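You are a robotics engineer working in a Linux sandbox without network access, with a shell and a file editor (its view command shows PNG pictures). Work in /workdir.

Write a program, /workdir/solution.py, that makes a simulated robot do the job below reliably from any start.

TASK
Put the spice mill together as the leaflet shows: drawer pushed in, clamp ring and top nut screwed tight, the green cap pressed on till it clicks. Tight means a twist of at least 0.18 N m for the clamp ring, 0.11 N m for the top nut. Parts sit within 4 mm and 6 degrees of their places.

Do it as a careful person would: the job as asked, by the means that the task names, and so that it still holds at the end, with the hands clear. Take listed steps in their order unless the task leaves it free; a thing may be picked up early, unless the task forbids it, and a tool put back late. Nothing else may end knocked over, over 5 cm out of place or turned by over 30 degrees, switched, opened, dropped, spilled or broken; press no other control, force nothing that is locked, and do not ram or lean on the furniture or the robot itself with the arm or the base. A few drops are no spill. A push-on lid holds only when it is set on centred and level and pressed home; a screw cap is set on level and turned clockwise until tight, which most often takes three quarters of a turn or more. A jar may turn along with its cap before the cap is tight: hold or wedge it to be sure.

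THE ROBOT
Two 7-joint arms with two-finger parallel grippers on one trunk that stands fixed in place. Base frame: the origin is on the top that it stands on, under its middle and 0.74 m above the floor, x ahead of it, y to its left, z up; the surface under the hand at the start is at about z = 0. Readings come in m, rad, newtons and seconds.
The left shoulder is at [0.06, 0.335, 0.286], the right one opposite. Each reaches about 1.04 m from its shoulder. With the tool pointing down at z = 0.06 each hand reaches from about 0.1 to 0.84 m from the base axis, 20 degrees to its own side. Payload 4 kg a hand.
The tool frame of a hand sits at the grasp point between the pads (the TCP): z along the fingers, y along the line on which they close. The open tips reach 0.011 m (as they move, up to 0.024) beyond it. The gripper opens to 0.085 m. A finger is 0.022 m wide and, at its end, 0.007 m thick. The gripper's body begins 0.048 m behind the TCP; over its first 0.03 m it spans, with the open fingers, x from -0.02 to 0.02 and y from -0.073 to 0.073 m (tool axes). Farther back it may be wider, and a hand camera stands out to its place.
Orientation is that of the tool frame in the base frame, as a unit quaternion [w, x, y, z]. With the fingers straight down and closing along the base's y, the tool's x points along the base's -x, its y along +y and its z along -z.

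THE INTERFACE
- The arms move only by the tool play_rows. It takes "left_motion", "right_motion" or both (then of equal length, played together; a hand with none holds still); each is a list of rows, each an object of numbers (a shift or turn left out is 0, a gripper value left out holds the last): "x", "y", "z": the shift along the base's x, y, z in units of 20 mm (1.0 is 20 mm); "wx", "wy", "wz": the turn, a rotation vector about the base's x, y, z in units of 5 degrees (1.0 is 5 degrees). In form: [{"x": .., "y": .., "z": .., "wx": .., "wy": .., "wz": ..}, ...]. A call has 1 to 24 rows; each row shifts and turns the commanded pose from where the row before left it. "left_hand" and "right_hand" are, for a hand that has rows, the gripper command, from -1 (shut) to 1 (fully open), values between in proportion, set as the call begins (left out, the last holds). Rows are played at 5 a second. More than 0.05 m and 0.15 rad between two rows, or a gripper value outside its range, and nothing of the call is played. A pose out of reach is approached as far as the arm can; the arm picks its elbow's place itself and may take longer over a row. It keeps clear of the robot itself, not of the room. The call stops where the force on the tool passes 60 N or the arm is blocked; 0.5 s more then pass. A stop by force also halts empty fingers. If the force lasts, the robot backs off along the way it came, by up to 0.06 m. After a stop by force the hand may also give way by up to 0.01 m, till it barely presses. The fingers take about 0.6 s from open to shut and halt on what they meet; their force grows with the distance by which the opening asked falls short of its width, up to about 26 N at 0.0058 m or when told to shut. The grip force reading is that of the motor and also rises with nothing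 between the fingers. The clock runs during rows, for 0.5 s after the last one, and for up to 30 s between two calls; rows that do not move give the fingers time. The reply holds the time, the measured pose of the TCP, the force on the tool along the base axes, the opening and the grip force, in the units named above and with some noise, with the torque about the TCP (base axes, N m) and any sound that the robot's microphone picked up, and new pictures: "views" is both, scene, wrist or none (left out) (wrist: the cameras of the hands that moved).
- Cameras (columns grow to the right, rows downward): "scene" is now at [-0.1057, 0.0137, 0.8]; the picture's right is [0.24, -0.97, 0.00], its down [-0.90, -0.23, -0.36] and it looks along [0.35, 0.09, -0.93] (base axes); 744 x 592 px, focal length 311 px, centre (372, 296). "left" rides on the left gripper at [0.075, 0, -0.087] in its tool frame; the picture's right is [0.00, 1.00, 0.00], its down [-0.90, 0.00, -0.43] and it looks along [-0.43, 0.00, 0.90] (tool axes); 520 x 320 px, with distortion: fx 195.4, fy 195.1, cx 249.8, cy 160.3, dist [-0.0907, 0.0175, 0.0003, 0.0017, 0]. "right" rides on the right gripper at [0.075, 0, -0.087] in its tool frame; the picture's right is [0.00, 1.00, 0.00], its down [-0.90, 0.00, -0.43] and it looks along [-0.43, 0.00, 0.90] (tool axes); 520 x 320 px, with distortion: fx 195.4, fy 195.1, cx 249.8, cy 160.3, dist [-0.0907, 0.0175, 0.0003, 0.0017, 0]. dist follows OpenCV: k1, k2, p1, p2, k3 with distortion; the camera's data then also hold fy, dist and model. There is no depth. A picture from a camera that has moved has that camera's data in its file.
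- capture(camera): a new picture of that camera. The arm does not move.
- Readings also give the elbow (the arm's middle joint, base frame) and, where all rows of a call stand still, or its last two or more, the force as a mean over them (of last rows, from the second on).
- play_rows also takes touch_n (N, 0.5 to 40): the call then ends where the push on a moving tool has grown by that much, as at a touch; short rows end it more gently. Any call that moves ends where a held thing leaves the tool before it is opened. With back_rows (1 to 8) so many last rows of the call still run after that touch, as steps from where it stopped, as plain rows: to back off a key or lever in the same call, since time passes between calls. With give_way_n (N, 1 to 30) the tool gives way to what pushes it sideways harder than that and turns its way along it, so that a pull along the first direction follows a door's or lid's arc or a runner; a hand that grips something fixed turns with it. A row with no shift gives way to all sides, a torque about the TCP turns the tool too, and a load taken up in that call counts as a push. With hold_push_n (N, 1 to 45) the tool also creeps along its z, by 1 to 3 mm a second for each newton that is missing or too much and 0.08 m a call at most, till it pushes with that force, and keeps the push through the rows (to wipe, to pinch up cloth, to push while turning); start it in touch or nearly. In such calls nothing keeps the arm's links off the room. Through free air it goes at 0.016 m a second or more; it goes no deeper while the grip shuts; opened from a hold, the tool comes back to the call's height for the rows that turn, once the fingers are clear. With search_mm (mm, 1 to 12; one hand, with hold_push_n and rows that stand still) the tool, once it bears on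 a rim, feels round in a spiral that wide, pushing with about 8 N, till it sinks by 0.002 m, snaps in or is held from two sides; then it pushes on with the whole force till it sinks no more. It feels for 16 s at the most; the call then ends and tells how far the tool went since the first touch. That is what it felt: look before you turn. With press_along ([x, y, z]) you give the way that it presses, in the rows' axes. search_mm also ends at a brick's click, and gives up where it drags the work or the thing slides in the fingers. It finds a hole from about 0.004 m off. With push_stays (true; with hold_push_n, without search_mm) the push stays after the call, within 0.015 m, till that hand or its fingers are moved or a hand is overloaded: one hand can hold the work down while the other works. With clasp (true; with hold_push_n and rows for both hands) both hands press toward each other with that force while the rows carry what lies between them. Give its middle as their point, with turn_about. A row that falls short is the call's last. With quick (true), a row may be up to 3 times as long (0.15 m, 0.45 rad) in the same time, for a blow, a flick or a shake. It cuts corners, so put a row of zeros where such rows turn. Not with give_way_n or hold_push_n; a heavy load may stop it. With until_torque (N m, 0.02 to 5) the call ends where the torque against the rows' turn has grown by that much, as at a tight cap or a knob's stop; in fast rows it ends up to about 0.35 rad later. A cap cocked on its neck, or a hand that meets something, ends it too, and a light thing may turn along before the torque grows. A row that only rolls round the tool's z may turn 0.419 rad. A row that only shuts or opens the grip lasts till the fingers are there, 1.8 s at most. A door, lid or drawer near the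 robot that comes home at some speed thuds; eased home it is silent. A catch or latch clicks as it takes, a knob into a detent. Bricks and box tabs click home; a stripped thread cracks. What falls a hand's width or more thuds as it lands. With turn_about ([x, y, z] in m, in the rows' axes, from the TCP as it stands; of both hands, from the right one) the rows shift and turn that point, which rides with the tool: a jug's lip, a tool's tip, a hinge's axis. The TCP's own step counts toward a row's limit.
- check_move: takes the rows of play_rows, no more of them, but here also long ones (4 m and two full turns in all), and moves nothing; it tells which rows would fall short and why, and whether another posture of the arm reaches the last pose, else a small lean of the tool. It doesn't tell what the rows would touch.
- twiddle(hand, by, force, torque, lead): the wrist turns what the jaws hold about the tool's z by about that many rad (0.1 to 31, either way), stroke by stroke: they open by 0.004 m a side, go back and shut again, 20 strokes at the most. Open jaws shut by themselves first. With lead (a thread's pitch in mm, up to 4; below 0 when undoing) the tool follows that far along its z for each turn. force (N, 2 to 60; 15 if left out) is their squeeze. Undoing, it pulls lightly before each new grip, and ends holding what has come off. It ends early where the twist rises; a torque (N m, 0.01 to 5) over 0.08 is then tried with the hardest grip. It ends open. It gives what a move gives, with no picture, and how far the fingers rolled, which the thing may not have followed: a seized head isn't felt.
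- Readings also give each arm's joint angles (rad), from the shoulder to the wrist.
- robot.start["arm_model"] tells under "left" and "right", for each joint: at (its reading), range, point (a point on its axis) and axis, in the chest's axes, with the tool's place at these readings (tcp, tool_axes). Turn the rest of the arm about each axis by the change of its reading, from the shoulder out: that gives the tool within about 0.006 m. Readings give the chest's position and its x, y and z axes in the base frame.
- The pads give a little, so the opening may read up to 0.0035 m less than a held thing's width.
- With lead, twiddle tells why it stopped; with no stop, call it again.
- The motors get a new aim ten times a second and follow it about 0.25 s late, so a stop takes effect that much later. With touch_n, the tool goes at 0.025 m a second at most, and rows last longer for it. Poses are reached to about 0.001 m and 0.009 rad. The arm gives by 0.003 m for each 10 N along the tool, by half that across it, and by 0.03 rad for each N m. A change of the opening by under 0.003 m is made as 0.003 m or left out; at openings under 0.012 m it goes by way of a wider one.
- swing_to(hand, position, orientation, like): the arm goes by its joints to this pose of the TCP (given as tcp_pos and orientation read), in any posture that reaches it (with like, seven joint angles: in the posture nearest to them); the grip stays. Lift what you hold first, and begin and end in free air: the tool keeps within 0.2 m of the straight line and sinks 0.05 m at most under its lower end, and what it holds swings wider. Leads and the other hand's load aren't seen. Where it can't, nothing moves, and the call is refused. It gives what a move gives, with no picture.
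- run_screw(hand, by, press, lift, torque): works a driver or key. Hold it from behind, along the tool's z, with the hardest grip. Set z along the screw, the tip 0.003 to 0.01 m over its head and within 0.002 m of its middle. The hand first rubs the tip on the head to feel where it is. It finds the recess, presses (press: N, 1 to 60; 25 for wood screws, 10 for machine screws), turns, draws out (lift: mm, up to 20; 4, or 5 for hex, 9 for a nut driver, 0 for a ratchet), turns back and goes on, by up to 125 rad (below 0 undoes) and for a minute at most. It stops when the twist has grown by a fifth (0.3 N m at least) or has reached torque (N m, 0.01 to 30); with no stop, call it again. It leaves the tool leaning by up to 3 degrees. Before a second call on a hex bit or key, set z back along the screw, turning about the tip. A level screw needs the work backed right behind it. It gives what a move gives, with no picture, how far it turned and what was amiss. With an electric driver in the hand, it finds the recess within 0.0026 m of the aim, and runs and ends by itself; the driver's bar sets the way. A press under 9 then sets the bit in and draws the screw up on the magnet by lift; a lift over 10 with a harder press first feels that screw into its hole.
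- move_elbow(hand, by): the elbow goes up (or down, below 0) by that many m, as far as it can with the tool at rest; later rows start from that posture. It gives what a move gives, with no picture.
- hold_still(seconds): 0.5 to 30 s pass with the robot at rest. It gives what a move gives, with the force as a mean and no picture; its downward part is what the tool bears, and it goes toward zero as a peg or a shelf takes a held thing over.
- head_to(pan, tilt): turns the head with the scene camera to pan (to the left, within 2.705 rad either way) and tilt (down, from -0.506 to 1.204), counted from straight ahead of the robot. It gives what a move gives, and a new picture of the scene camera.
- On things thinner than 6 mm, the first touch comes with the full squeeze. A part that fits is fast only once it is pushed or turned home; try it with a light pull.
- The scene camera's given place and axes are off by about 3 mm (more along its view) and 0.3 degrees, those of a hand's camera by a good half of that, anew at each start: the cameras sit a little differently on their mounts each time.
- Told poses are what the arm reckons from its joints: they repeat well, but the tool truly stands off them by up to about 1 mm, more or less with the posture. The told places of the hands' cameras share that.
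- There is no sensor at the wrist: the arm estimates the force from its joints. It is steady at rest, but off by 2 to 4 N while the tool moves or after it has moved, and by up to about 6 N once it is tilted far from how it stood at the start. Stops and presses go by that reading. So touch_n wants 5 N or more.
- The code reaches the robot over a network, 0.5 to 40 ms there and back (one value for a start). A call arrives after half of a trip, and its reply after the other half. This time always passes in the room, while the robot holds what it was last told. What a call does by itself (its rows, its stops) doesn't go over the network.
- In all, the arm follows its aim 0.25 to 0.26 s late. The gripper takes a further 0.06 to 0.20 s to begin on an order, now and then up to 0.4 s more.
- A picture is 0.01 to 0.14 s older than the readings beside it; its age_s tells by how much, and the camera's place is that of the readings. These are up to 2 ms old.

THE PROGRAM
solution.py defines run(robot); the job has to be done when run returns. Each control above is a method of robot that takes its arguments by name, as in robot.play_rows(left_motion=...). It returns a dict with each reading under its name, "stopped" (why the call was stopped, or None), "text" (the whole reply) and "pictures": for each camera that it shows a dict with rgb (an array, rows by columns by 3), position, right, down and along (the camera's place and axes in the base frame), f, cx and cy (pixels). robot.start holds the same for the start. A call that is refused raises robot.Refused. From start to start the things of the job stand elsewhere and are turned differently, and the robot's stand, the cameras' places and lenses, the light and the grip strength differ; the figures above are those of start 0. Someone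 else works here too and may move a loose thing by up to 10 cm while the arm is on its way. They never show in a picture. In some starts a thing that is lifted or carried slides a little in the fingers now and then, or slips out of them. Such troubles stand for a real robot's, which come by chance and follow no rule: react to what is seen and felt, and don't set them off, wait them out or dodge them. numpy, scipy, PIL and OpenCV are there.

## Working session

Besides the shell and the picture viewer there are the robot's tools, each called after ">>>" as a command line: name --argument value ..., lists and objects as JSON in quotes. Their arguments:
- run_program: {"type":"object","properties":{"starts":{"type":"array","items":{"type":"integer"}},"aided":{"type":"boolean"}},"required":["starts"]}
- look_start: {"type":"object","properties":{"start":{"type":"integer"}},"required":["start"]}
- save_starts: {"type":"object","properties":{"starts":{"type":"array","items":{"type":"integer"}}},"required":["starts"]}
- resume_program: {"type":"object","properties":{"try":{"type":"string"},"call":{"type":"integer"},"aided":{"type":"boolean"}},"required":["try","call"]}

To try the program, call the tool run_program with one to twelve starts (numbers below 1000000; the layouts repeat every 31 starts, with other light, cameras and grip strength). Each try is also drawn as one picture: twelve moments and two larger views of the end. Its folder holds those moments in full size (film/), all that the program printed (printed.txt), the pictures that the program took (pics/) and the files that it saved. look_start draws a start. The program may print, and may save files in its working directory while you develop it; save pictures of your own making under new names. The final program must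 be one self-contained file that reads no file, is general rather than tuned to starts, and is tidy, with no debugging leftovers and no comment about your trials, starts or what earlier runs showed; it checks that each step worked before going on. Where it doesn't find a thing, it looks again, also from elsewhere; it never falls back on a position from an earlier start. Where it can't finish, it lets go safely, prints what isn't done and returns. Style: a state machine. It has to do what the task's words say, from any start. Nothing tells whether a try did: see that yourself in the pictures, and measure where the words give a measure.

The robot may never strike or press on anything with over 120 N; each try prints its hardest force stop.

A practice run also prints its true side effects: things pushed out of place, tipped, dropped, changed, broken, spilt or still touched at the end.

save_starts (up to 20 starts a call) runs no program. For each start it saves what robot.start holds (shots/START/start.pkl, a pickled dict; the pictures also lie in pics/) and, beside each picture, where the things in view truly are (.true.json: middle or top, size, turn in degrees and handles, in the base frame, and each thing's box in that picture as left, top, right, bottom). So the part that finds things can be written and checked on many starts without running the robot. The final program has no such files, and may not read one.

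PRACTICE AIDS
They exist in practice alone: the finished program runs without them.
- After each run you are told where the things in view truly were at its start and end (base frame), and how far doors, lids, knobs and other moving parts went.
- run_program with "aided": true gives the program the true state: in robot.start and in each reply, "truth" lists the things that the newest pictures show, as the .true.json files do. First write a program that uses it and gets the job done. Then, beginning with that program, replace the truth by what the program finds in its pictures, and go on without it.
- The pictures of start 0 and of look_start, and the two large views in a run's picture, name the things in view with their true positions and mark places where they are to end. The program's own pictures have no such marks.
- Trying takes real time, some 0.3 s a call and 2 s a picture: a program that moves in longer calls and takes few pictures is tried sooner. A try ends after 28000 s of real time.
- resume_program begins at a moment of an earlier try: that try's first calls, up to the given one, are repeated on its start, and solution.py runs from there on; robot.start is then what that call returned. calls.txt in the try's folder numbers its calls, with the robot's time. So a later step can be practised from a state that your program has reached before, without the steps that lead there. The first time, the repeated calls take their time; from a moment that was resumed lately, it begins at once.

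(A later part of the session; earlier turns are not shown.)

```bash
cd /workdir && cat src/i_scout.py
```

```text
# ----------------------------------------------------------------------------
# Looking for things
# ----------------------------------------------------------------------------

SEARCH_ORDER = ('box', 'hopper', 'lid', 'drawer', 'crank', 'thrust washer', 'cap', 'clamp ring', 'top nut', 'spindle',
                'burr ring', 'lock collar', 'knob')
LEANS = [-EZ] + [about(heading(a), 25) @ -EZ for a in range(0, 360, 45)]
SCANS = ((0.32, 0.0), (0.34, 0.05), (0.32, -0.04))


class Scout(Mover):
    """Keeps the world up to date with the cameras."""

    def __init__(self, robot):
        super().__init__(robot)
        self.scans = itertools.cycle(SCANS)

    def look(self, hand, subject=None):
        return self.screened(self.rig.look(hand), subject)

    def screened(self, view, subject):
        """Tells a picture which things may stand in front of its subject."""
        view.screens = self.world.standing(without=[subject]) + [
            (hand.load.part.shape, hand.pose @ hand.load.hold)
            for hand in self.rig.hands if hand.load and hand.load.part is not subject]
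        return view

    def look_at(self, subject, point=None, radius=None, wanted=EZ, unlike=()):
        """A picture of a ball round a point (by default the subject), from near the wanted side."""
        point = subject.middle if point is None else point
        hands = [hand for hand in self.rig.hands if hand.load] or self.rig.hands
        hand, tool = self.viewpoint(hands, subject, point, radius or subject.shape.radius, wanted, unlike)
        self.travel(hand, tool)
        return self.look(hand, subject)

    def viewpoint(self, hands, subject, point, radius, wanted, unlike):
        """The hand and its pose for a close look that is out of its own shadow and `unlike` these views."""
        world = self.world
        distance = max(0.175, 0.1 + 1.6 * radius)
        slant = 25 if subject is world.in_holder else 0
        options = []
        for hand, z in itertools.product(hands, LEANS):
            unrolled = hand.unrolled(point - 0.1 * z, z)
            for roll, aside in itertools.product(range(-90, 91, 30), (0, -0.45, 0.45)):
                R = unrolled @ about(EZ, roll)
                sight = R @ [radius - 0.12 * distance, -aside * distance, -distance]
                tool = Pose(point + sight - R @ MOUNT.p, R)
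                strain = hand.strain(tool)
                if strain < 0.85:
                    cost = (strain + length(level(point - hand.shoulder)) + abs(angle(sight, wanted) - slant) / 40
                            + angle(z, -EZ) / 80 + abs(aside) / 2 + length(turn_between(hand.aim.R, R)) / 8
                            + 0.5 * hand.resting + 4 * any(angle(sight, view.camera.p - point) < 23 for view in unlike))
                    options.append((cost, len(options), hand, tool))
        things = world.obstacles(without=[subject] + world.fitted() * subject.fitted)
        outline = point + radius * np.array([0.8 * heading(a) for a in range(0, 360, 30)] + [0 * EZ])
        best = (np.inf, None, None)
        for cost, _, hand, tool in sorted(options):
            if cost < best[0] and world.way_room(hand, [tool], WIDEST, alone=True) >= 0.02:
                eye = tool(MOUNT.p)
                behind = eye + (outline - eye) * (eye[2] - world.ground(point)) / (eye[2] - point[2])
                cost += 3 * np.any([shape.hides(pose.inv(behind), pose.inv(eye)) for shape, pose in things], axis=0).mean()
                best = min(best, (cost, hand, tool), key=by_cost)
        if best[1] is None:
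            raise Mishap('no camera gets a view of the ' + subject.name)
        return best[1:]

    # ---- the whole table ----

    def find_room(self):
        """Finds the board and the leaflet behind it with the head's camera."""
        for pan in (0, 25, -25):
            view = self.rig.overview(pan)
            board = find_board(view)
            leaflet = find_leaflet(view, board.pose)
            if min(board.support, leaflet.support) > 0.3:
                self.world.board = board.pose
                self.world.fixtures['leaflet'] = (LEAFLET, leaflet.pose)
                return
        raise Mishap('the board and the leaflet are not to be seen')

    def scan(self):
        """Pictures of the board and its surroundings from above, each time from other places."""
        world, views = self.world, []
        ahead, offset = next(self.scans)
        for hand in self.rig.hands:
            own = []
            for out in np.linspace(0.465, 0.025, 5) + offset:
                tool = Pose([ahead, world.board.p[1] + hand.side * out, 0.2], frame(-EZ, -hand.side * EY))
                while world.way_room(hand, [tool], WIDEST, alone=True) < 0.02:
                    tool = tool.shifted(0.03 * EZ)
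                self.travel(hand, tool, WIDEST)
                own.append(self.rig.look(hand))
            hand.white = board_white(own, world.board)
            for view in own:
                view.white = hand.white
            views += own
        return views

    def survey(self, least=FAINT):
        """Finds all loose parts anew; scans a second time if one is missing."""
        world, views = self.world, []
        if world.box.fitted:
            self.find_mill()
        for _ in range(2):
            views += self.scan()
            if not world.box.fitted:
                prior = freedom((10, 10, 0.1), (0.01, 0.01, 1))
                world.board = fit_shape(BOARD, world.board, views, prior, (8, 5, 3, 2, 1.2)).pose
            loose = {world.parts[name]: world.parts[name].pose for name in SEARCH_ORDER if not world.parts[name].fitted}
            for part in loose:
                part.pose = None
            for part, before in loose.items():
                fit = Search(world, part, views).anywhere(world.board.p, (0.27, 0.53))
                if fit.support >= (FAINT if before else least):
                    world.note(part, fit.pose, before)
                if part is world.box and world.clutter is None:
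                    world.clutter = find_clutter(world, views)
            if all(part.pose for part in loose):
                return

    # ---- single things ----

    def fit_closely(self, part):
        """Fits a loose part to close pictures from more and more sides, till it is sure how the part lies.

        A part that was missed before is looked at from a new side.
        """
        world, views = self.world, []
        wanted = EZ + 0.5 * bool(part.misses) * heading(130 * part.misses)
        while True:
            views.append(self.look_at(part, wanted=wanted, unlike=views))
            fit, lead = Search(world, part, views).closely(part.middle)
            if fit.support < FAINT or len(views) == 4:
                return fit
            may_lean = abs(world.inside_board(part.middle)) < part.shape.radius or part is world.in_holder
            plain = fit.support >= PLAIN and not may_lean and max(fit.pose.tilt, part.pose.tilt) <= 1
            if lead > SURE and (plain or len(views) > 1):
                return fit
            world.note(part, fit.pose, part.pose)
            toward_robot = np.sign(part.pose.z @ level(world.rig.middle - part.middle))
            wanted = EZ + 1.3 * level(part.pose.z) * toward_robot * (1, 1, -1, 0)[len(views)]

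    def inspect(self, part):
        """Finds from close by how a loose part lies; where it is gone, looks round for it."""
        world = self.world
        if part.pose is None:
            raise Mishap('the %s is not to be seen' % part.name)
        for _ in range(3):
            fit = self.fit_closely(part)
            if fit.support < CLEAR:
                around = Search(world, part, [self.look_at(part, radius=0.13)]).anywhere(part.middle, (0.14, 0.14))
                if around.support > max(FAINT, fit.support) and length(around.pose(part.shape.middle) - part.middle) > 0.01:
                    world.note(part, around.pose, part.pose)
                    continue
                fit = around if fit.support < FAINT else fit
            if fit.support < FAINT:
                break
            world.note(part, fit.pose, part.pose)
            return
        part.pose, part.misses = None, part.misses + 1
        raise Mishap('the %s is not where it was seen' % part.name)

    def find_front(self):
        """Turns the box's frame so that its front is the side with the brass plate."""
        box = self.world.box
        sides = [box.pose @ Pose(R=about(EZ, 90 * quarter)) for quarter in range(4)]
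        signs = [[] for _ in sides]
        for side, seen in sorted(zip(sides, signs), key=lambda pair: -pair[0].R[0, 1]):
            if not seen and max(itertools.chain([0], *signs)) < 0.12:
                view = self.look_at(box, side([0, -0.06, 0.05]), 0.05, wanted=EZ - side.R[:, 1])
                pose = fit_shape(BOX, box.pose, [view], freedom(2, 0.5)).pose
                for found, sign in zip(signs, plate_signs(view, pose)):
                    found += [] if sign is None else [sign]
        box.pose = sides[np.argmax([max(found, default=0.06) for found in signs])]

    def calibrate(self, hand):
        """Finds where the hand's camera truly sits, from views of the box with the wrist rolled."""
        box = self.world.box
        above = box.pose([0, 0, 0.15])
        rows, found = [], []
        for roll in (-110, 0, 110):
            self.travel(hand, Pose(above, hand.unrolled(above, -EZ) @ about(EZ, roll)), WIDEST)
            view = self.look(hand, box)
            fit = fit_shape(BOX, box.pose, [view], freedom(10, (0.2, 0.2, 5)), (6, 4, 3, 2, 1.2, 0.8))
            if fit.support < MILL_SEEN:
                raise Mishap('the box is not where it was put')
            rows.append(np.hstack([np.eye(3)[:, :2], -view.tool.R]))
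            found.append(fit.pose.p - BOARD_TOP * EZ)
        rows, found = np.vstack(rows), np.concatenate(found)
        solution = np.linalg.lstsq(rows, found, rcond=None)[0]
        if np.abs(rows @ solution - found).max() > 1.2 * MM:
            raise Mishap('the views of the box do not agree')
        hand.mount = hand.mount.shifted(solution[2:])
        box.pose = Pose([*solution[:2], BOARD_TOP], about(EZ, fit.pose.yaw))

    def see_mill(self, view):
        """Finds the box with all that is on it in a picture, near its last place or else farther off."""
        world, box = self.world, self.world.box
        before = box.pose

        def near(step, reach, degrees):
            poses = [box.pose @ Pose(R=about(EZ, a)) for a in np.arange(-degrees, degrees + 1, step)]
            fit = find_shape(BOX, self.screened(view, box), poses, grid(step, reach, reach, 0),
                             freedom((5, 5, 0.3), (0.1, 0.1, 3)))
            world.move_mill(fit.pose)
            return fit.support >= MILL_SEEN and fit.samples >= 40

        if near(2, 16, 6):
            return True
        world.move_mill(before)
        near(4, 112, 44)
        if near(2, 8, 4):
            return True
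        world.move_mill(before)
        return False

    def find_mill(self):
        box, views = self.world.box, []
        for radius in (0.1, 0.16, 0.16):
            views.append(self.look_at(box, box.pose(0.1 * EZ), radius, unlike=views))
            if self.see_mill(views[-1]):
                return views[-1]
        raise Mishap('the mill is not to be seen')

    def see_fitted(self, view, part, poses, shifts, prior, shape=None):
        """Finds a part on the mill, or another shape in its stead, among these poses and shifts."""
        fit = find_shape(shape or part.shape, self.screened(view, part), poses, shifts, prior,
                         colour=None if shape else part.tint)
        seen = fit.support >= PART_SEEN and fit.samples >= 15
        if seen:
            part.pose = fit.pose
        return seen

    def see_crank(self, view):
        """Finds which way the crank points; the knob and the cap, once on, go along with it."""
        world, crank = self.world, self.world.parts['crank']
        riders = [part for part in world.fitted() if part.seat[0]]
        for part in riders:
            part.pose = None
        shape = CRANK_WITH_KNOB if riders else CRANK
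        poses = [Pose(world.seat(crank).p, about(EZ, a)) for a in range(0, 360, 2)]
        seen = self.see_fitted(view, crank, poses, grid(1.5, 3, 3, 0), freedom((2, 2, 0.3), (0.7, 0.7, 3)), shape)
        for part in riders:
            part.pose = world.seat(part)
        return seen

    def see_seated(self, view, part):
        """Whether a picture shows a part on its seat."""
        if part.name == 'crank':
            return self.see_crank(view)
        if part.name == 'drawer':
            seat = self.world.seat(part)
            shifts = (grid(1, 0, 20, 0) - 0.018 * EY) @ seat.R.T
            return self.see_fitted(view, part, [seat], shifts, freedom((1.5, 3, 1), (0.5, 0.5, 1.5), seat.R))
        return self.see_fitted(view, part, [part.pose], grid(1.5, 1.5, 1.5, 0), freedom((2, 2, 0.3), 0.2))
```

```bash
cd /workdir && for d in runs/033_start70 runs/033_start62; do echo == $d; grep -n "STATE\|END\|MISHAP" $d/log.txt | tail -12; done; grep -v "mill True\|seated lid True" runs/033_start70/log.txt | tail -45
```

```text
== runs/033_start70
96:STATE HOPPER call 242 t 663.1 real 1203
105:STATE LID call 266 t 713.7 real 1282
114:STATE THRUST_WASHER call 286 t 747.6 real 1339
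124:STATE CRANK call 306 t 789.2 real 1409
135:STATE LOCK_COLLAR call 327 t 824.7 real 1477
146:STATE TOP_NUT call 346 t 864.8 real 1542
155:STATE TIGHTEN_TOP_NUT call 364 t 906.4 real 1609
166:STATE KNOB call 388 t 1142.8 real 2505
184:STATE CAP call 423 t 1207.6 real 2619
196:STATE TURN_CRANK call 442 t 1237.1 real 2680
205:STATE CHECK call 469 t 1282.4 real 2766
208:END DONE [] t 1291.7 real 2777
== runs/033_start62
250:STATE CAP call 761 t 1768.7 real 4616
260:MISHAP in CAP call 779
261:STATE RECOVER call 779 t 1809.0 real 4767
265:STATE CAP call 810 t 1866.5 real 4903
275:MISHAP in CAP call 827
276:STATE RECOVER call 827 t 1901.9 real 5074
279:MISHAP in RECOVER call 829
280:STATE RECOVER call 829 t 1905.5 real 5117
317:STATE CAP call 863 t 1966.6 real 5252
372:STATE TURN_CRANK call 900 t 2035.0 real 5457
389:STATE CHECK call 912 t 2056.7 real 5534
395:END DONE [] t 2066.6 real 5553
  #356 t890 close_on top nut left pitch 0 open 42 now 27.9 True
  #357 t891 hold top nut True seen [-0.1] change [-0. -0. -0.] [0. 0. 0.] ['0.39/76'] at [ 268 -205   21] tilt 0/1 err [-0.9 -1.  -0.5]
  #361 t900 seated crank True ['0.57/199'] at [349   8 193] tilt 0/3 err [-2.3  0.7  0.7] yaw -0.3
  #361 t900 slide top nut kept [-0.   0.1 -0.6] [0. 0. 0.] ['0.43/108'] at [293  39 241] tilt 0/0 err [ 1.3 -1.1 -0.1]
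  #364 t906 feel_in True [ 0.5 -0.3 -0.8] F [-0.2 -0.8  0.7]
STATE TIGHTEN_TOP_NUT call 364 t 906.4 real 1609
  #365 t907 seated crank True ['0.51/290'] at [348   8 193] tilt 0/3 err [-0.5 -0.1  0.7] yaw -0.5
  #368 t921 brace right [ 61.8  43.2 168.5] [-0.4  0.9 -0.3] F [2.5 1.6 3.6]
  #369 said: fingers rolled: 9.006 | strokes: 4
  #371 said: fingers rolled: 9.006 | strokes: 4
  #373 said: fingers rolled: 9.006 | strokes: 5
  #375 said: fingers rolled: 9.006 | strokes: 5
  #377 said: fingers rolled: 1.606 | strokes: 3 | stopped: the twist at the wrist rose to the torque asked for
  #379 said: fingers rolled: 0.035 | strokes: 2 | stopped: the twist at the wrist rose to the torque asked for
  #388 t1142 seated top nut True ['0.52/79'] at [320  15 200] tilt 0/1 err [-0.2 -0.2  0.5]
STATE KNOB call 388 t 1142.8 real 2505
  #392 t1150 inspect knob at [ 153 -270   25] tilt 0/0 err [ 0.5 -0.8  0. ] q 0.39(t0) 0.42(t0)
  #395 t1161 close_on knob left pitch -15 open 40 now 25.2 True
  #400 t1169 set_down knob [ 289. -190.   25.] tilt 0
  #404 t1174 inspect knob at [ 287 -190   25] tilt 0/0 err [ 0.4 -0.7  0.1] q 0.39(t0) 0.37(t0)
  #408 t1185 close_on knob left pitch 0 open 40 now 25.2 True
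  #409 t1186 hold knob True seen [-1.4] change [-0.8  0.1  0. ] [-0.  0. -0.] ['0.61/54'] at [ 288 -189   25] tilt 0/0 err [ 1.1 -0.3  0.3]
  #412 t1190 seated crank True ['0.70/172'] at [342  -7 193] tilt 0/1 err [-0.5 -0.2 -0.2] yaw 1.1
  #412 t1190 slide knob kept [-0.   0.1  0.6] [-0. -0.  0.] ['0.76/54'] at [403  25 260] tilt 0/0 err [ 0.9 -0.2  0.3]
  #414 t1192 seated crank True ['0.62/193'] at [343  -6 193] tilt 0/1 err [ 0.9  0.6 -0.2] yaw -0.3
  #414 t1192 slide knob kept [0.  0.1 0.6] [ 0. -0.  0.] ['0.76/54'] at [389  -4 260] tilt 0/0 err [ 0.5  0.3 -0.1]
  #418 t1202 feel_in True [ 0.2 -0.7  0.6] F [-1.   0.2  1.1]
  #423 t1207 seated knob True ['0.68/66'] at [366 -30 194] tilt 0/2 err [ 1.  -1.   0.1]
STATE CAP call 423 t 1207.6 real 2619
  #425 t1211 inspect cap at [  54 -136    7] tilt 0/0 err [ 0.4 -0.9 -0.5] q 0.66(t0)
  #429 t1217 close_on cap left pitch 0 open 30 now 15.9 True
  #430 t1217 hold cap True seen [0.2] change [0.1 0.  0. ] [ 0. -0.  0.] ['0.50/42'] at [  54 -136    7] tilt 0/0 err [ 1.3 -1.  -0.4]
  #433 t1223 seated crank True ['0.54/199'] at [343  -9 193] tilt 0/2 err [ 0.2 -1.1 -0.2] yaw 1.6
  #433 t1223 slide cap kept [-0.   0.1  0.4] [ 0. -0. -0.] ['0.65/42'] at [395 -11 254] tilt 0/0 err [1.  0.4 0.3]
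  #436 t1229 feel_in True [ 0.1 -1.1 -0.7] F [-0.6  0.9  0.9]
  #437 said: heard: snap | stopped in row 14 (left hand): the force on the tool changed by as much as was asked; the commanded pose now lies on the row's line, as far along as the tool got
  #442 t1237 seated cap True ['0.70/44'] at [365 -30 215] tilt 0/1 err [ 0.2 -0.2  0.6]
STATE TURN_CRANK call 442 t 1237.1 real 2680
  #444 t1239 seated crank True ['0.61/132'] at [343  -8 193] tilt 0/1 err [ 0.3 -0.2 -0.1] yaw 0.4
  #453 t1261 seated crank True ['0.60/129'] at [312 -19 193] tilt 0/2 err [-1.4 -0.1 -0.1] yaw 0.6
  #461 t1271 seated crank True ['0.60/132'] at [311 -19 193] tilt 0/2 err [-1.7  0.  -0.1] yaw 1.4
  #469 t1282 seated crank True ['0.59/131'] at [311 -19 193] tilt 0/2 err [-1.6 -0.1 -0.1] yaw 0.9
STATE CHECK call 469 t 1282.4 real 2766
  #471 t1286 seated drawer True ['0.44/139'] at [300  19  42] tilt 0/0 err [ 1.9 -1.9  0.2] yaw -0.2
END DONE [] t 1291.7 real 2777
```

```bash
cd /workdir && cat src/b_parts.py; tail -70 runs/033_start70/joints.txt | cut -c1-220
```

```text
# ----------------------------------------------------------------------------
# The mill's parts, each with its origin under its axis
# ----------------------------------------------------------------------------


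def ring(bore, radius, height):
    return Shape(Lathe([(bore, 0), (radius, 0), (radius, height), (bore, height)]))


BOX = Shape(Block((-64, 64), (-64, 64), (0, 8)), Block((-60, 60), (-60, 60), (52, 66)),
            Block((-54, -43.5), (-54, 54), (8, 52)), Block((43.5, 54), (-54, 54), (8, 52)),
            Block((-54, 54), (44, 54), (8, 52)),
            Lathe([(18.8, 66), (21.7, 66), (21.7, 82), (18.8, 82)]))
DRAWER = Shape(Block((-49, 49), (-40, -33.6), (0, 40)), Block((-36.5, 36.5), (-33.6, 55.7), (0, 4)),
               Block((-41.2, -36.5), (-33.6, 60.5), (0, 36)), Block((36.5, 41.2), (-33.6, 60.5), (0, 36)),
               Block((-41.2, 41.2), (55.7, 60.5), (0, 36)),
               Lathe([(0, 0), (3.5, 0), (3.5, 10.5), (8.4, 10.5), (8.4, 19.5), (0, 19.5)], (0, -40, 21), -EY))
BURR = ring(14.2, 17.6, 22)
CLAMP = Shape(Lathe([(23, 0), (27, 0), (27, 16), (15, 16), (15, 12), (23, 12)]))
SPINDLE = Shape(Lathe([(0, 0), (2.8, 0), (2.8, 10), (11.5, 10), (11.5, 14), (7, 32), (5.5, 32), (5.5, 104),
                       (3.9, 104), (3.9, 117), (3, 117), (3, 131), (0, 131)]))
HOPPER = Shape(Lathe([(28, 0), (30.6, 0), (30.6, 6.5), (47, 37.5), (47, 46), (44.2, 46), (44.2, 37),
                      (15.3, 7.7), (15.3, 6), (28, 6)]))
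LID = Shape(Lathe([(5.9, 0), (43, 0), (43, 6), (48, 6), (48, 10), (14, 10), (14, 24), (5.9, 24)]))
WASHER = ring(6.4, 11.8, 8)
CRANK = Shape(Lathe([(4.1, 0), (11.1, 0), (11.1, 11), (4.1, 11)]), Block((8, 55), (-7.1, 7.1), (0, 5.2)),
              Lathe([(0, 0), (11, 0), (11, 10), (3.4, 10), (3.4, 45.5), (0, 45.5)], (62, 0, 0)))
COLLAR = ring(3.9, 9.9, 8)
NUT = Shape(Lathe([(3.6, 0), (12.9, 0), (14, 13), (10, 17), (0, 17), (0, 12), (3.6, 12)]))
KNOB = ring(4.2, 12.9, 26)
CAP = Shape(Lathe([(4.4, 0), (7.8, 0), (8, 10), (5, 13), (0, 13), (0, 9), (4.4, 9)]))
PIN = np.array([62, 0, 0]) * MM
CRANK_WITH_KNOB = Shape(*CRANK.solids, Lathe([(0, 11), (12.9, 11), (12.9, 37), (0, 37)], PIN / MM))
HOLDER = ring(9, 15, 20)
BOARD = Shape(Block((-140, 140), (-420, 420), (0, 12)))
BOARD_TOP = BOARD.high[2]
LEAFLET = Shape(Block((-3, 0), (-210, 210), (0, 300)))
SPINDLE_IN_HOLDER = Shape(*SPINDLE.solids, *HOLDER.solids)


@dataclass(frozen=True)
class Colour:
    """Against the board's white: the logs of red over green and of green over blue, and how much darker."""
    red: float = 0.02
    yellow: float = 0.0
    dark: float = 0.0


WALNUT, BRASS = Colour(0.27, 0.16), Colour(0.24, 0.68)


@dataclass(frozen=True)
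class Handle:
    """A stretch of a part that the pads can take, between two heights (mm).

    It is round, or with `wall` a wall whose faces look that way (degrees).
    """
    width: float
    low: float
    high: float
    at: tuple = (0, 0)
    wall: float = None

    def point(self, height):
        return np.array([*self.at, height]) * MM


@dataclass(eq=False)
class Part:
    """A part of the mill: `seat` is its place in the box's frame (mm), `tumbles` the tilts it may fall into."""
    name: str
    shape: Shape
    colour: Colour
    handles: list
    seat: tuple = (0, 0, 0)
    tumbles: tuple = ()
    round: bool = True
    spare_handles: int = 0
    pose: Pose = None
    fitted: bool = False
    screwed: float = 0.0
    misses: int = 0

    @property
    def reversible(self):
        return self.tumbles == (90,)

    @property
    def middle(self):
        return self.pose(self.shape.middle)

    @property
    def tint(self):
        """Its colour, unless it is bare metal, which mirrors whatever is near."""
        return None if self.colour.dark else self.colour

    @property
    def fitting_handles(self):
        return self.handles[:len(self.handles) - self.spare_handles]

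    def alike(self, a, b):
        """Whether two poses are much the same way for this part to lie."""
        if self.round or self.shape is BOX:
            return abs(wrap(angle(a.z, b.z), 180 if self.reversible else 360)) < 20
        return length(turn_between(a.R, b.R)) < 0.3


def mill_parts():
    """The parts in the leaflet's order."""
    rim = [Handle(2.8, 38, 46, tuple(45.6 * heading(a)[:2]), a) for a in range(0, 360, 15)]
    walls = [Handle(6.4, 21, 40, (21.5, -36.8), 90), Handle(6.4, 21, 40, (-21.5, -36.8), 90),
             Handle(4.7, 14, 36, (0, 58.1), 90), Handle(4.7, 14, 36, (38.8, 5), 0), Handle(4.7, 14, 36, (-38.8, 5), 0)]
    hub_and_pin = [Handle(22.5, 1.5, 11, wall=90), Handle(7, 22, 46, (62, 0))]
    return [
        Part('box', BOX, WALNUT, [Handle(45, 68, 82)], round=False),
        Part('drawer', DRAWER, Colour(0.21, 0.38), walls, (0, -20.4, 10), (90, 180, 270), False, spare_handles=3),
        Part('burr ring', BURR, Colour(dark=0.3), [Handle(36, 8, 22)], (0, 0, 66), (90,)),
        Part('clamp ring', CLAMP, Colour(dark=0.6), [Handle(54, 2, 16)], (0, 0, 76), (90, 180)),
        Part('spindle', SPINDLE, Colour(dark=0.2), [Handle(11, 80, 104)], (0, 0, 54), (94,)),
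        Part('hopper', HOPPER, Colour(0.33, 1.0), rim, (0, 0, 86), (66, 180)),
        Part('lid', LID, WALNUT, [Handle(28, 12, 24)], (0, 0, 126), (158, 180)),
        Part('thrust washer', WASHER, Colour(-0.3, -0.44), [Handle(24, 1.2, 8)], (0, 0, 150), (90,)),
        Part('crank', CRANK, Colour(0.65, 0.04), hub_and_pin, (0, 0, 158), (95, 265), False, spare_handles=1),
        Part('lock collar', COLLAR, BRASS, [Handle(20, 1.2, 8)], (0, 0, 171), (90,)),
        Part('top nut', NUT, Colour(dark=1.0), [Handle(28, 1.5, 15)], (0, 0, 179), (90, 180)),
        Part('knob', KNOB, Colour(0.16, 0.3), [Handle(26, 8, 26)], (62, 0, 169), (90,)),
        Part('cap', CAP, Colour(-0.44, 0.42), [Handle(16, 1.5, 10)], (62, 0, 196), (90, 135, 180)),
    ]
403 1173.9 2556 play l 4 [ 217.7 -101.7  112.9] [ 78  33  12 101  -9  47 -55] [-2.3 -0.5 -1.1] 0.0405 
404 1174.6 2558 play l 1 [ 217.9 -101.9  112.8] [ 78  33  12 100  -9  47 -55] [-2.3 -0.6 -1.1] 0.0405 
405 1179.9 2565 play l 22 [ 286.5 -190.5   88.3] [ 52  51 -29  76  26  60  81] [-1.3 -0.4  0.3] 0.0405 
406 1181.9 2568 swin l 0 [ 287.5 -189.9   88.7] [66 47  0 77  0 56 99] [-0.6  0.1 -1. ] 0.0405 
407 1184.2 2571 play l 9 [ 287.4 -189.6   43.8] [66 51 -1 79  0 51 99] [-1.2 -0.2 -0.4] 0.0405 
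408 1185.3 2574 play l 1 [ 287.4 -189.5   43.6] [66 51 -1 79  0 51 99] [-0.8  0.2 -0.8] 0.0252 
409 1186.0 2576 play l 1 [ 287.4 -189.6   43.8] [66 51 -1 79  0 51 99] [-0.8  0.2 -0.8] 0.0252 
410 1187.2 2578 play l 3 [ 287.5 -189.5   79.1] [66 48 -1 78  1 55 98] [-0.5  0.4 -2. ] 0.0252 
411 1189.7 2584 play l 10 [402.   23.7 278.5] [47 22  8 84 -3 74 96] [-3.5  0.4 -1.3] 0.0252 
412 1190.5 2586 play l 1 [402.5  24.2 278.8] [47 22  8 84 -3 74 96] [-3.6  0.5 -0.6] 0.0252 
413 1192.2 2590 play l 1 [388.3  -4.2 278.4] [50 23  7 82 -3 75 92] [-1.3 -0.2  0.3] 0.0252 
414 1192.9 2593 play l 1 [388.1  -4.3 278.4] [50 23  7 82 -3 75 92] [-1.1 -0.3  0. ] 0.0252 
415 1195.0 2598 play l 3 [364.1 -28.9 259.7] [55 24  8 84 -3 72 89] [-0.6 -0.8 -2.1] 0.0252 
416 1195.7 2600 play l 1 [364.3 -29.  252. ] [55 25  8 85 -3 70 89] [-1.9 -1.6 -0.9] 0.0252 
417 1201.0 2608 play l 24 [364.4 -28.9 216.2] [54 27  7 89 -4 65 89] [-1.9 -0.9  0.6] 0.0252 
418 1202.7 2612 play l 6 [364.9 -29.3 213.2] [54 27  7 89 -4 64 89] [-1.   0.2  1.1] 0.0252 stopped in row 6 (left hand): the force on the tool changed by as much as was asked; the commanded pose now lies on the row's li
419 1203.6 2614 play l 1 [364.9 -29.2 213.1] [54 27  7 89 -4 64 89] [-1.2  0.5  0.4] 0.0405 
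420 1204.7 2615 play l 3 [364.2 -28.6 243.2] [54 25  7 86 -3 69 88] [-1.1 -0.3 -1.8] 0.0405 
421 1205.6 2616 play l 2 [389.2  -3.3 293.8] [50 23  7 81 -3 77 92] [-3.2 -0.8 -1.7] 0.0405 
422 1206.9 2617 swin l 0 [389.1  -3.6 293.2] [44 23 -1 80  1 77 89] [-2.7  0.6 -1.5] 0.0405 
423 1207.6 2619 play l 1 [389.1  -3.6 293.6] [44 23 -1 80  1 77 89] [-2.7  0.5 -1.6] 0.0405 
424 1210.5 2622 play l 10 [127.2 -92.8  94.8] [ 74  33 -10 107   8  41  63] [-1.7 -1.5 -2. ] 0.0405 
425 1211.2 2624 play l 1 [127.6 -92.1  94.1] [ 74  33 -10 107   8  41  63] [-1.5 -1.  -2.1] 0.0405 
426 1212.4 2626 play l 1 [127.7 -92.2  94.3] [ 74  33 -10 107   8  41  63] [-1.5 -1.  -2. ] 0.0303 
427 1213.8 2627 play l 4 [  53.6 -136.2   70.9] [ 80  40 -17 100  16  43  75] [-1.   0.4  0.2] 0.0303 
428 1216.1 2629 play l 9 [  53.8 -136.1   25.5] [ 81  44 -14 102  16  36  75] [-1.  -0.1 -0.9] 0.0303 
429 1217.2 2631 play l 1 [  54.2 -136.1   25.6] [ 81  44 -14 102  16  36  75] [-1.  -0.6 -1. ] 0.0159 
430 1217.9 2633 play l 1 [  54.2 -136.1   25.7] [ 81  44 -14 102  16  36  75] [-0.9 -0.6 -1.1] 0.0159 
431 1219.1 2634 play l 3 [  54.3 -136.    61.2] [ 80  41 -16 101  15  41  76] [-2.5  0.1 -2.6] 0.0159 
432 1222.4 2640 play l 13 [394.8 -10.2 272.9] [ 40  25  -8  81   3  74 102] [-2.4 -0.9 -2. ] 0.0159 
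433 1223.1 2642 play l 1 [395.  -10.7 273.4] [ 40  25  -8  81   3  74 102] [-2.4 -0.4 -2. ] 0.0159 
434 1225.3 2646 play l 3 [365.1 -30.1 255.4] [44 25 -9 84  4 71 97] [-1.3  1.3  0.7] 0.0159 
435 1226.0 2647 play l 1 [365.5 -30.3 247.2] [44 26 -9 85  4 70 97] [-1.4  0.4  0.9] 0.0159 
436 1229.3 2655 play l 12 [366.4 -31.1 234. ] [44 26 -9 86  4 68 97] [-0.6  0.9  0.9] 0.0159 stopped in row 12 (left hand): the force on the tool changed by as much as was asked; the commanded pose now lies on the row's 
437 1232.5 2669 play l 16 [367.9 -32.8 231.4] [43 27 -9 87  4 67 97] [-1.9  1.1  1.2] 0.0159 heard: snap | stopped in row 14 (left hand): the force on the tool changed by as much as was asked; the commanded pose now lies
438 1233.4 2673 play l 1 [368.4 -33.4 232.7] [43 27 -9 87  4 67 97] [-1.   0.2  1.5] 0.03 
439 1234.5 2676 play l 3 [367.8 -32.9 262.1] [ 43  25 -10  83   4  72  97] [ 0.1 -1.8 -1.9] 0.03 
440 1235.4 2677 play l 2 [398.7 -14.8 312. ] [ 39  24  -9  75   4  81 102] [-2.9  0.  -0.7] 0.03 
441 1236.4 2678 swin l 0 [395.9 -12.6 311.2] [ 44  24  -2  75   1  81 104] [-1.9 -0.4 -1.3] 0.03 
442 1237.1 2680 play l 1 [396.  -12.6 311.1] [ 44  24  -2  75   1  81 104] [-1.8 -0.4 -1.3] 0.03 
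443 1238.5 2682 play l 2 [343.4  33.2 294.6] [45 15 -1 91  0 74 94] [-1.4 -1.3 -0.7] 0.03 
444 1239.2 2684 play l 1 [343.4  32.9 294.5] [45 15 -1 91  1 74 94] [-1.7 -1.6 -0.9] 0.03 
445 1245.1 2693 play l 22 [185.9 665.4 330.7] [-20  10  59  96  -9  80  51] [-1.2 -1.4 -0.9] 0.03 
446 1250.6 2700 play r 21 [364.  -29.4 258.8] [38 19 -9 93  3 69 88] [ 0.9  1.9 -0.3] 0.0381 
447 1253.9 2704 play r 10 [363.3 -29.1 213.9] [38 22 -9 98  4 61 87] [-0.3  1.3  0. ] 0.0381 
448 1257.2 2717 play r 13 [308.3 -45.7 214.2] [ 49  16   0 107   0  58  31] [ 2.2  0.3 -0.5] 0.03 
449 1258.1 2722 play r 1 [308.3 -45.7 214.2] [ 48  16   0 107   0  58  31] [ 2.2  0.3 -0.6] 0.0252 
450 1259.0 2725 play r 1 [308.3 -45.7 214.2] [ 48  16   0 107   0  58  31] [ 2.1  0.3 -0.5] 0.0381 
451 1260.1 2726 play r 3 [308.8 -45.8 258.9] [ 48  12  -1 102   0  66  31] [ 2.   0.9 -0.4] 0.0381 
452 1261.1 2728 play r 2 [315.1 -15.  296.6] [51 14  1 92  0 74 33] [ 2.3  1.5 -0.6] 0.0381 
453 1261.8 2730 play r 1 [315.2 -15.1 296.1] [51 14  1 92  0 74 33] [ 2.2  1.2 -0.5] 0.0381 
454 1263.6 2733 play r 2 [310.4 -45.9 258.8] [ 49  13   1 101   0  67  35] [-0.3 -0.4  0. ] 0.0381 
455 1266.0 2736 play r 9 [310.6 -45.9 214. ] [ 49  16   1 106   0  58  35] [0.8 1.3 1.6] 0.0381 
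456 1267.1 2738 play r 2 [307.7 -46.  213.8] [ 50  15   1 107   0  58  31] [0.1 1.4 0.7] 0.03 
457 1268.0 2741 play r 1 [307.7 -46.  213.9] [ 50  15   1 107   0  58  31] [0.2 1.3 0.8] 0.0252 
458 1268.9 2744 play r 1 [307.5 -45.9 214. ] [ 49  16   1 107   0  58  32] [-0.1  1.1  0.5] 0.0381 
459 1270.0 2746 play r 3 [307.2 -45.6 259.2] [ 49  12   0 102   0  66  31] [ 1.9  1.2 -0.9] 0.0381 
460 1271.0 2747 play r 2 [314.7 -14.8 296.1] [50 14 -1 92  0 74 33] [-0.6  0.4  0. ] 0.0381 
461 1271.7 2749 play r 1 [314.7 -15.1 295.9] [50 14 -1 92  0 74 33] [-0.6  0.2  0. ] 0.0381 
462 1273.6 2752 play r 2 [310.1 -45.9 259.1] [ 48  13   0 101   0  66  34] [2.1 0.5 0.2] 0.0381 
463 1276.1 2754 play r 10 [310.2 -45.8 214.1] [ 48  16  -1 106   0  58  34] [ 2.  -0.1  0. ] 0.0381 
464 1277.2 2756 play r 2 [307.9 -46.  214. ] [ 48  16  -1 107   0  58  32] [ 2.   0.2 -0.2] 0.03 
465 1278.5 2759 play r 1 [307.9 -46.  213.9] [ 48  16  -1 107   0  58  32] [ 2.   0.2 -0.2] 0.0252 
466 1279.4 2761 play r 1 [307.9 -46.  213.9] [ 48  16  -1 107   0  58  32] [ 2.   0.2 -0.1] 0.0381 
467 1280.5 2762 play r 3 [307.8 -45.6 259.5] [ 48  12  -1 101   0  66  31] [-0.1  0.9  0. ] 0.0381 
468 1281.7 2763 play r 2 [314.8 -14.3 295.4] [52 14  1 92  0 74 33] [0.7 0.  0.2] 0.0381 
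469 1282.4 2765 play r 1 [314.8 -15.2 295.6] [52 14  1 92  0 74 33] [ 0.5 -0.2  0.3] 0.0381 
470 1285.3 2769 play r 6 [179.6 -14.1 161.3] [ 64  16  -7 118   3  46  18] [1.7 0.4 1.4] 0.0381 
471 1286.0 2771 play r 1 [179.7 -13.9 162.1] [ 64  16  -7 118   3  46  18] [1.8 0.4 1.2] 0.0381 
472 1291.7 2777 play r 23 [ 181.6 -672.2  330.9] [-19  11  63  95 -10  80  54] [ 2.  -0.3  0.6] 0.0381 
```

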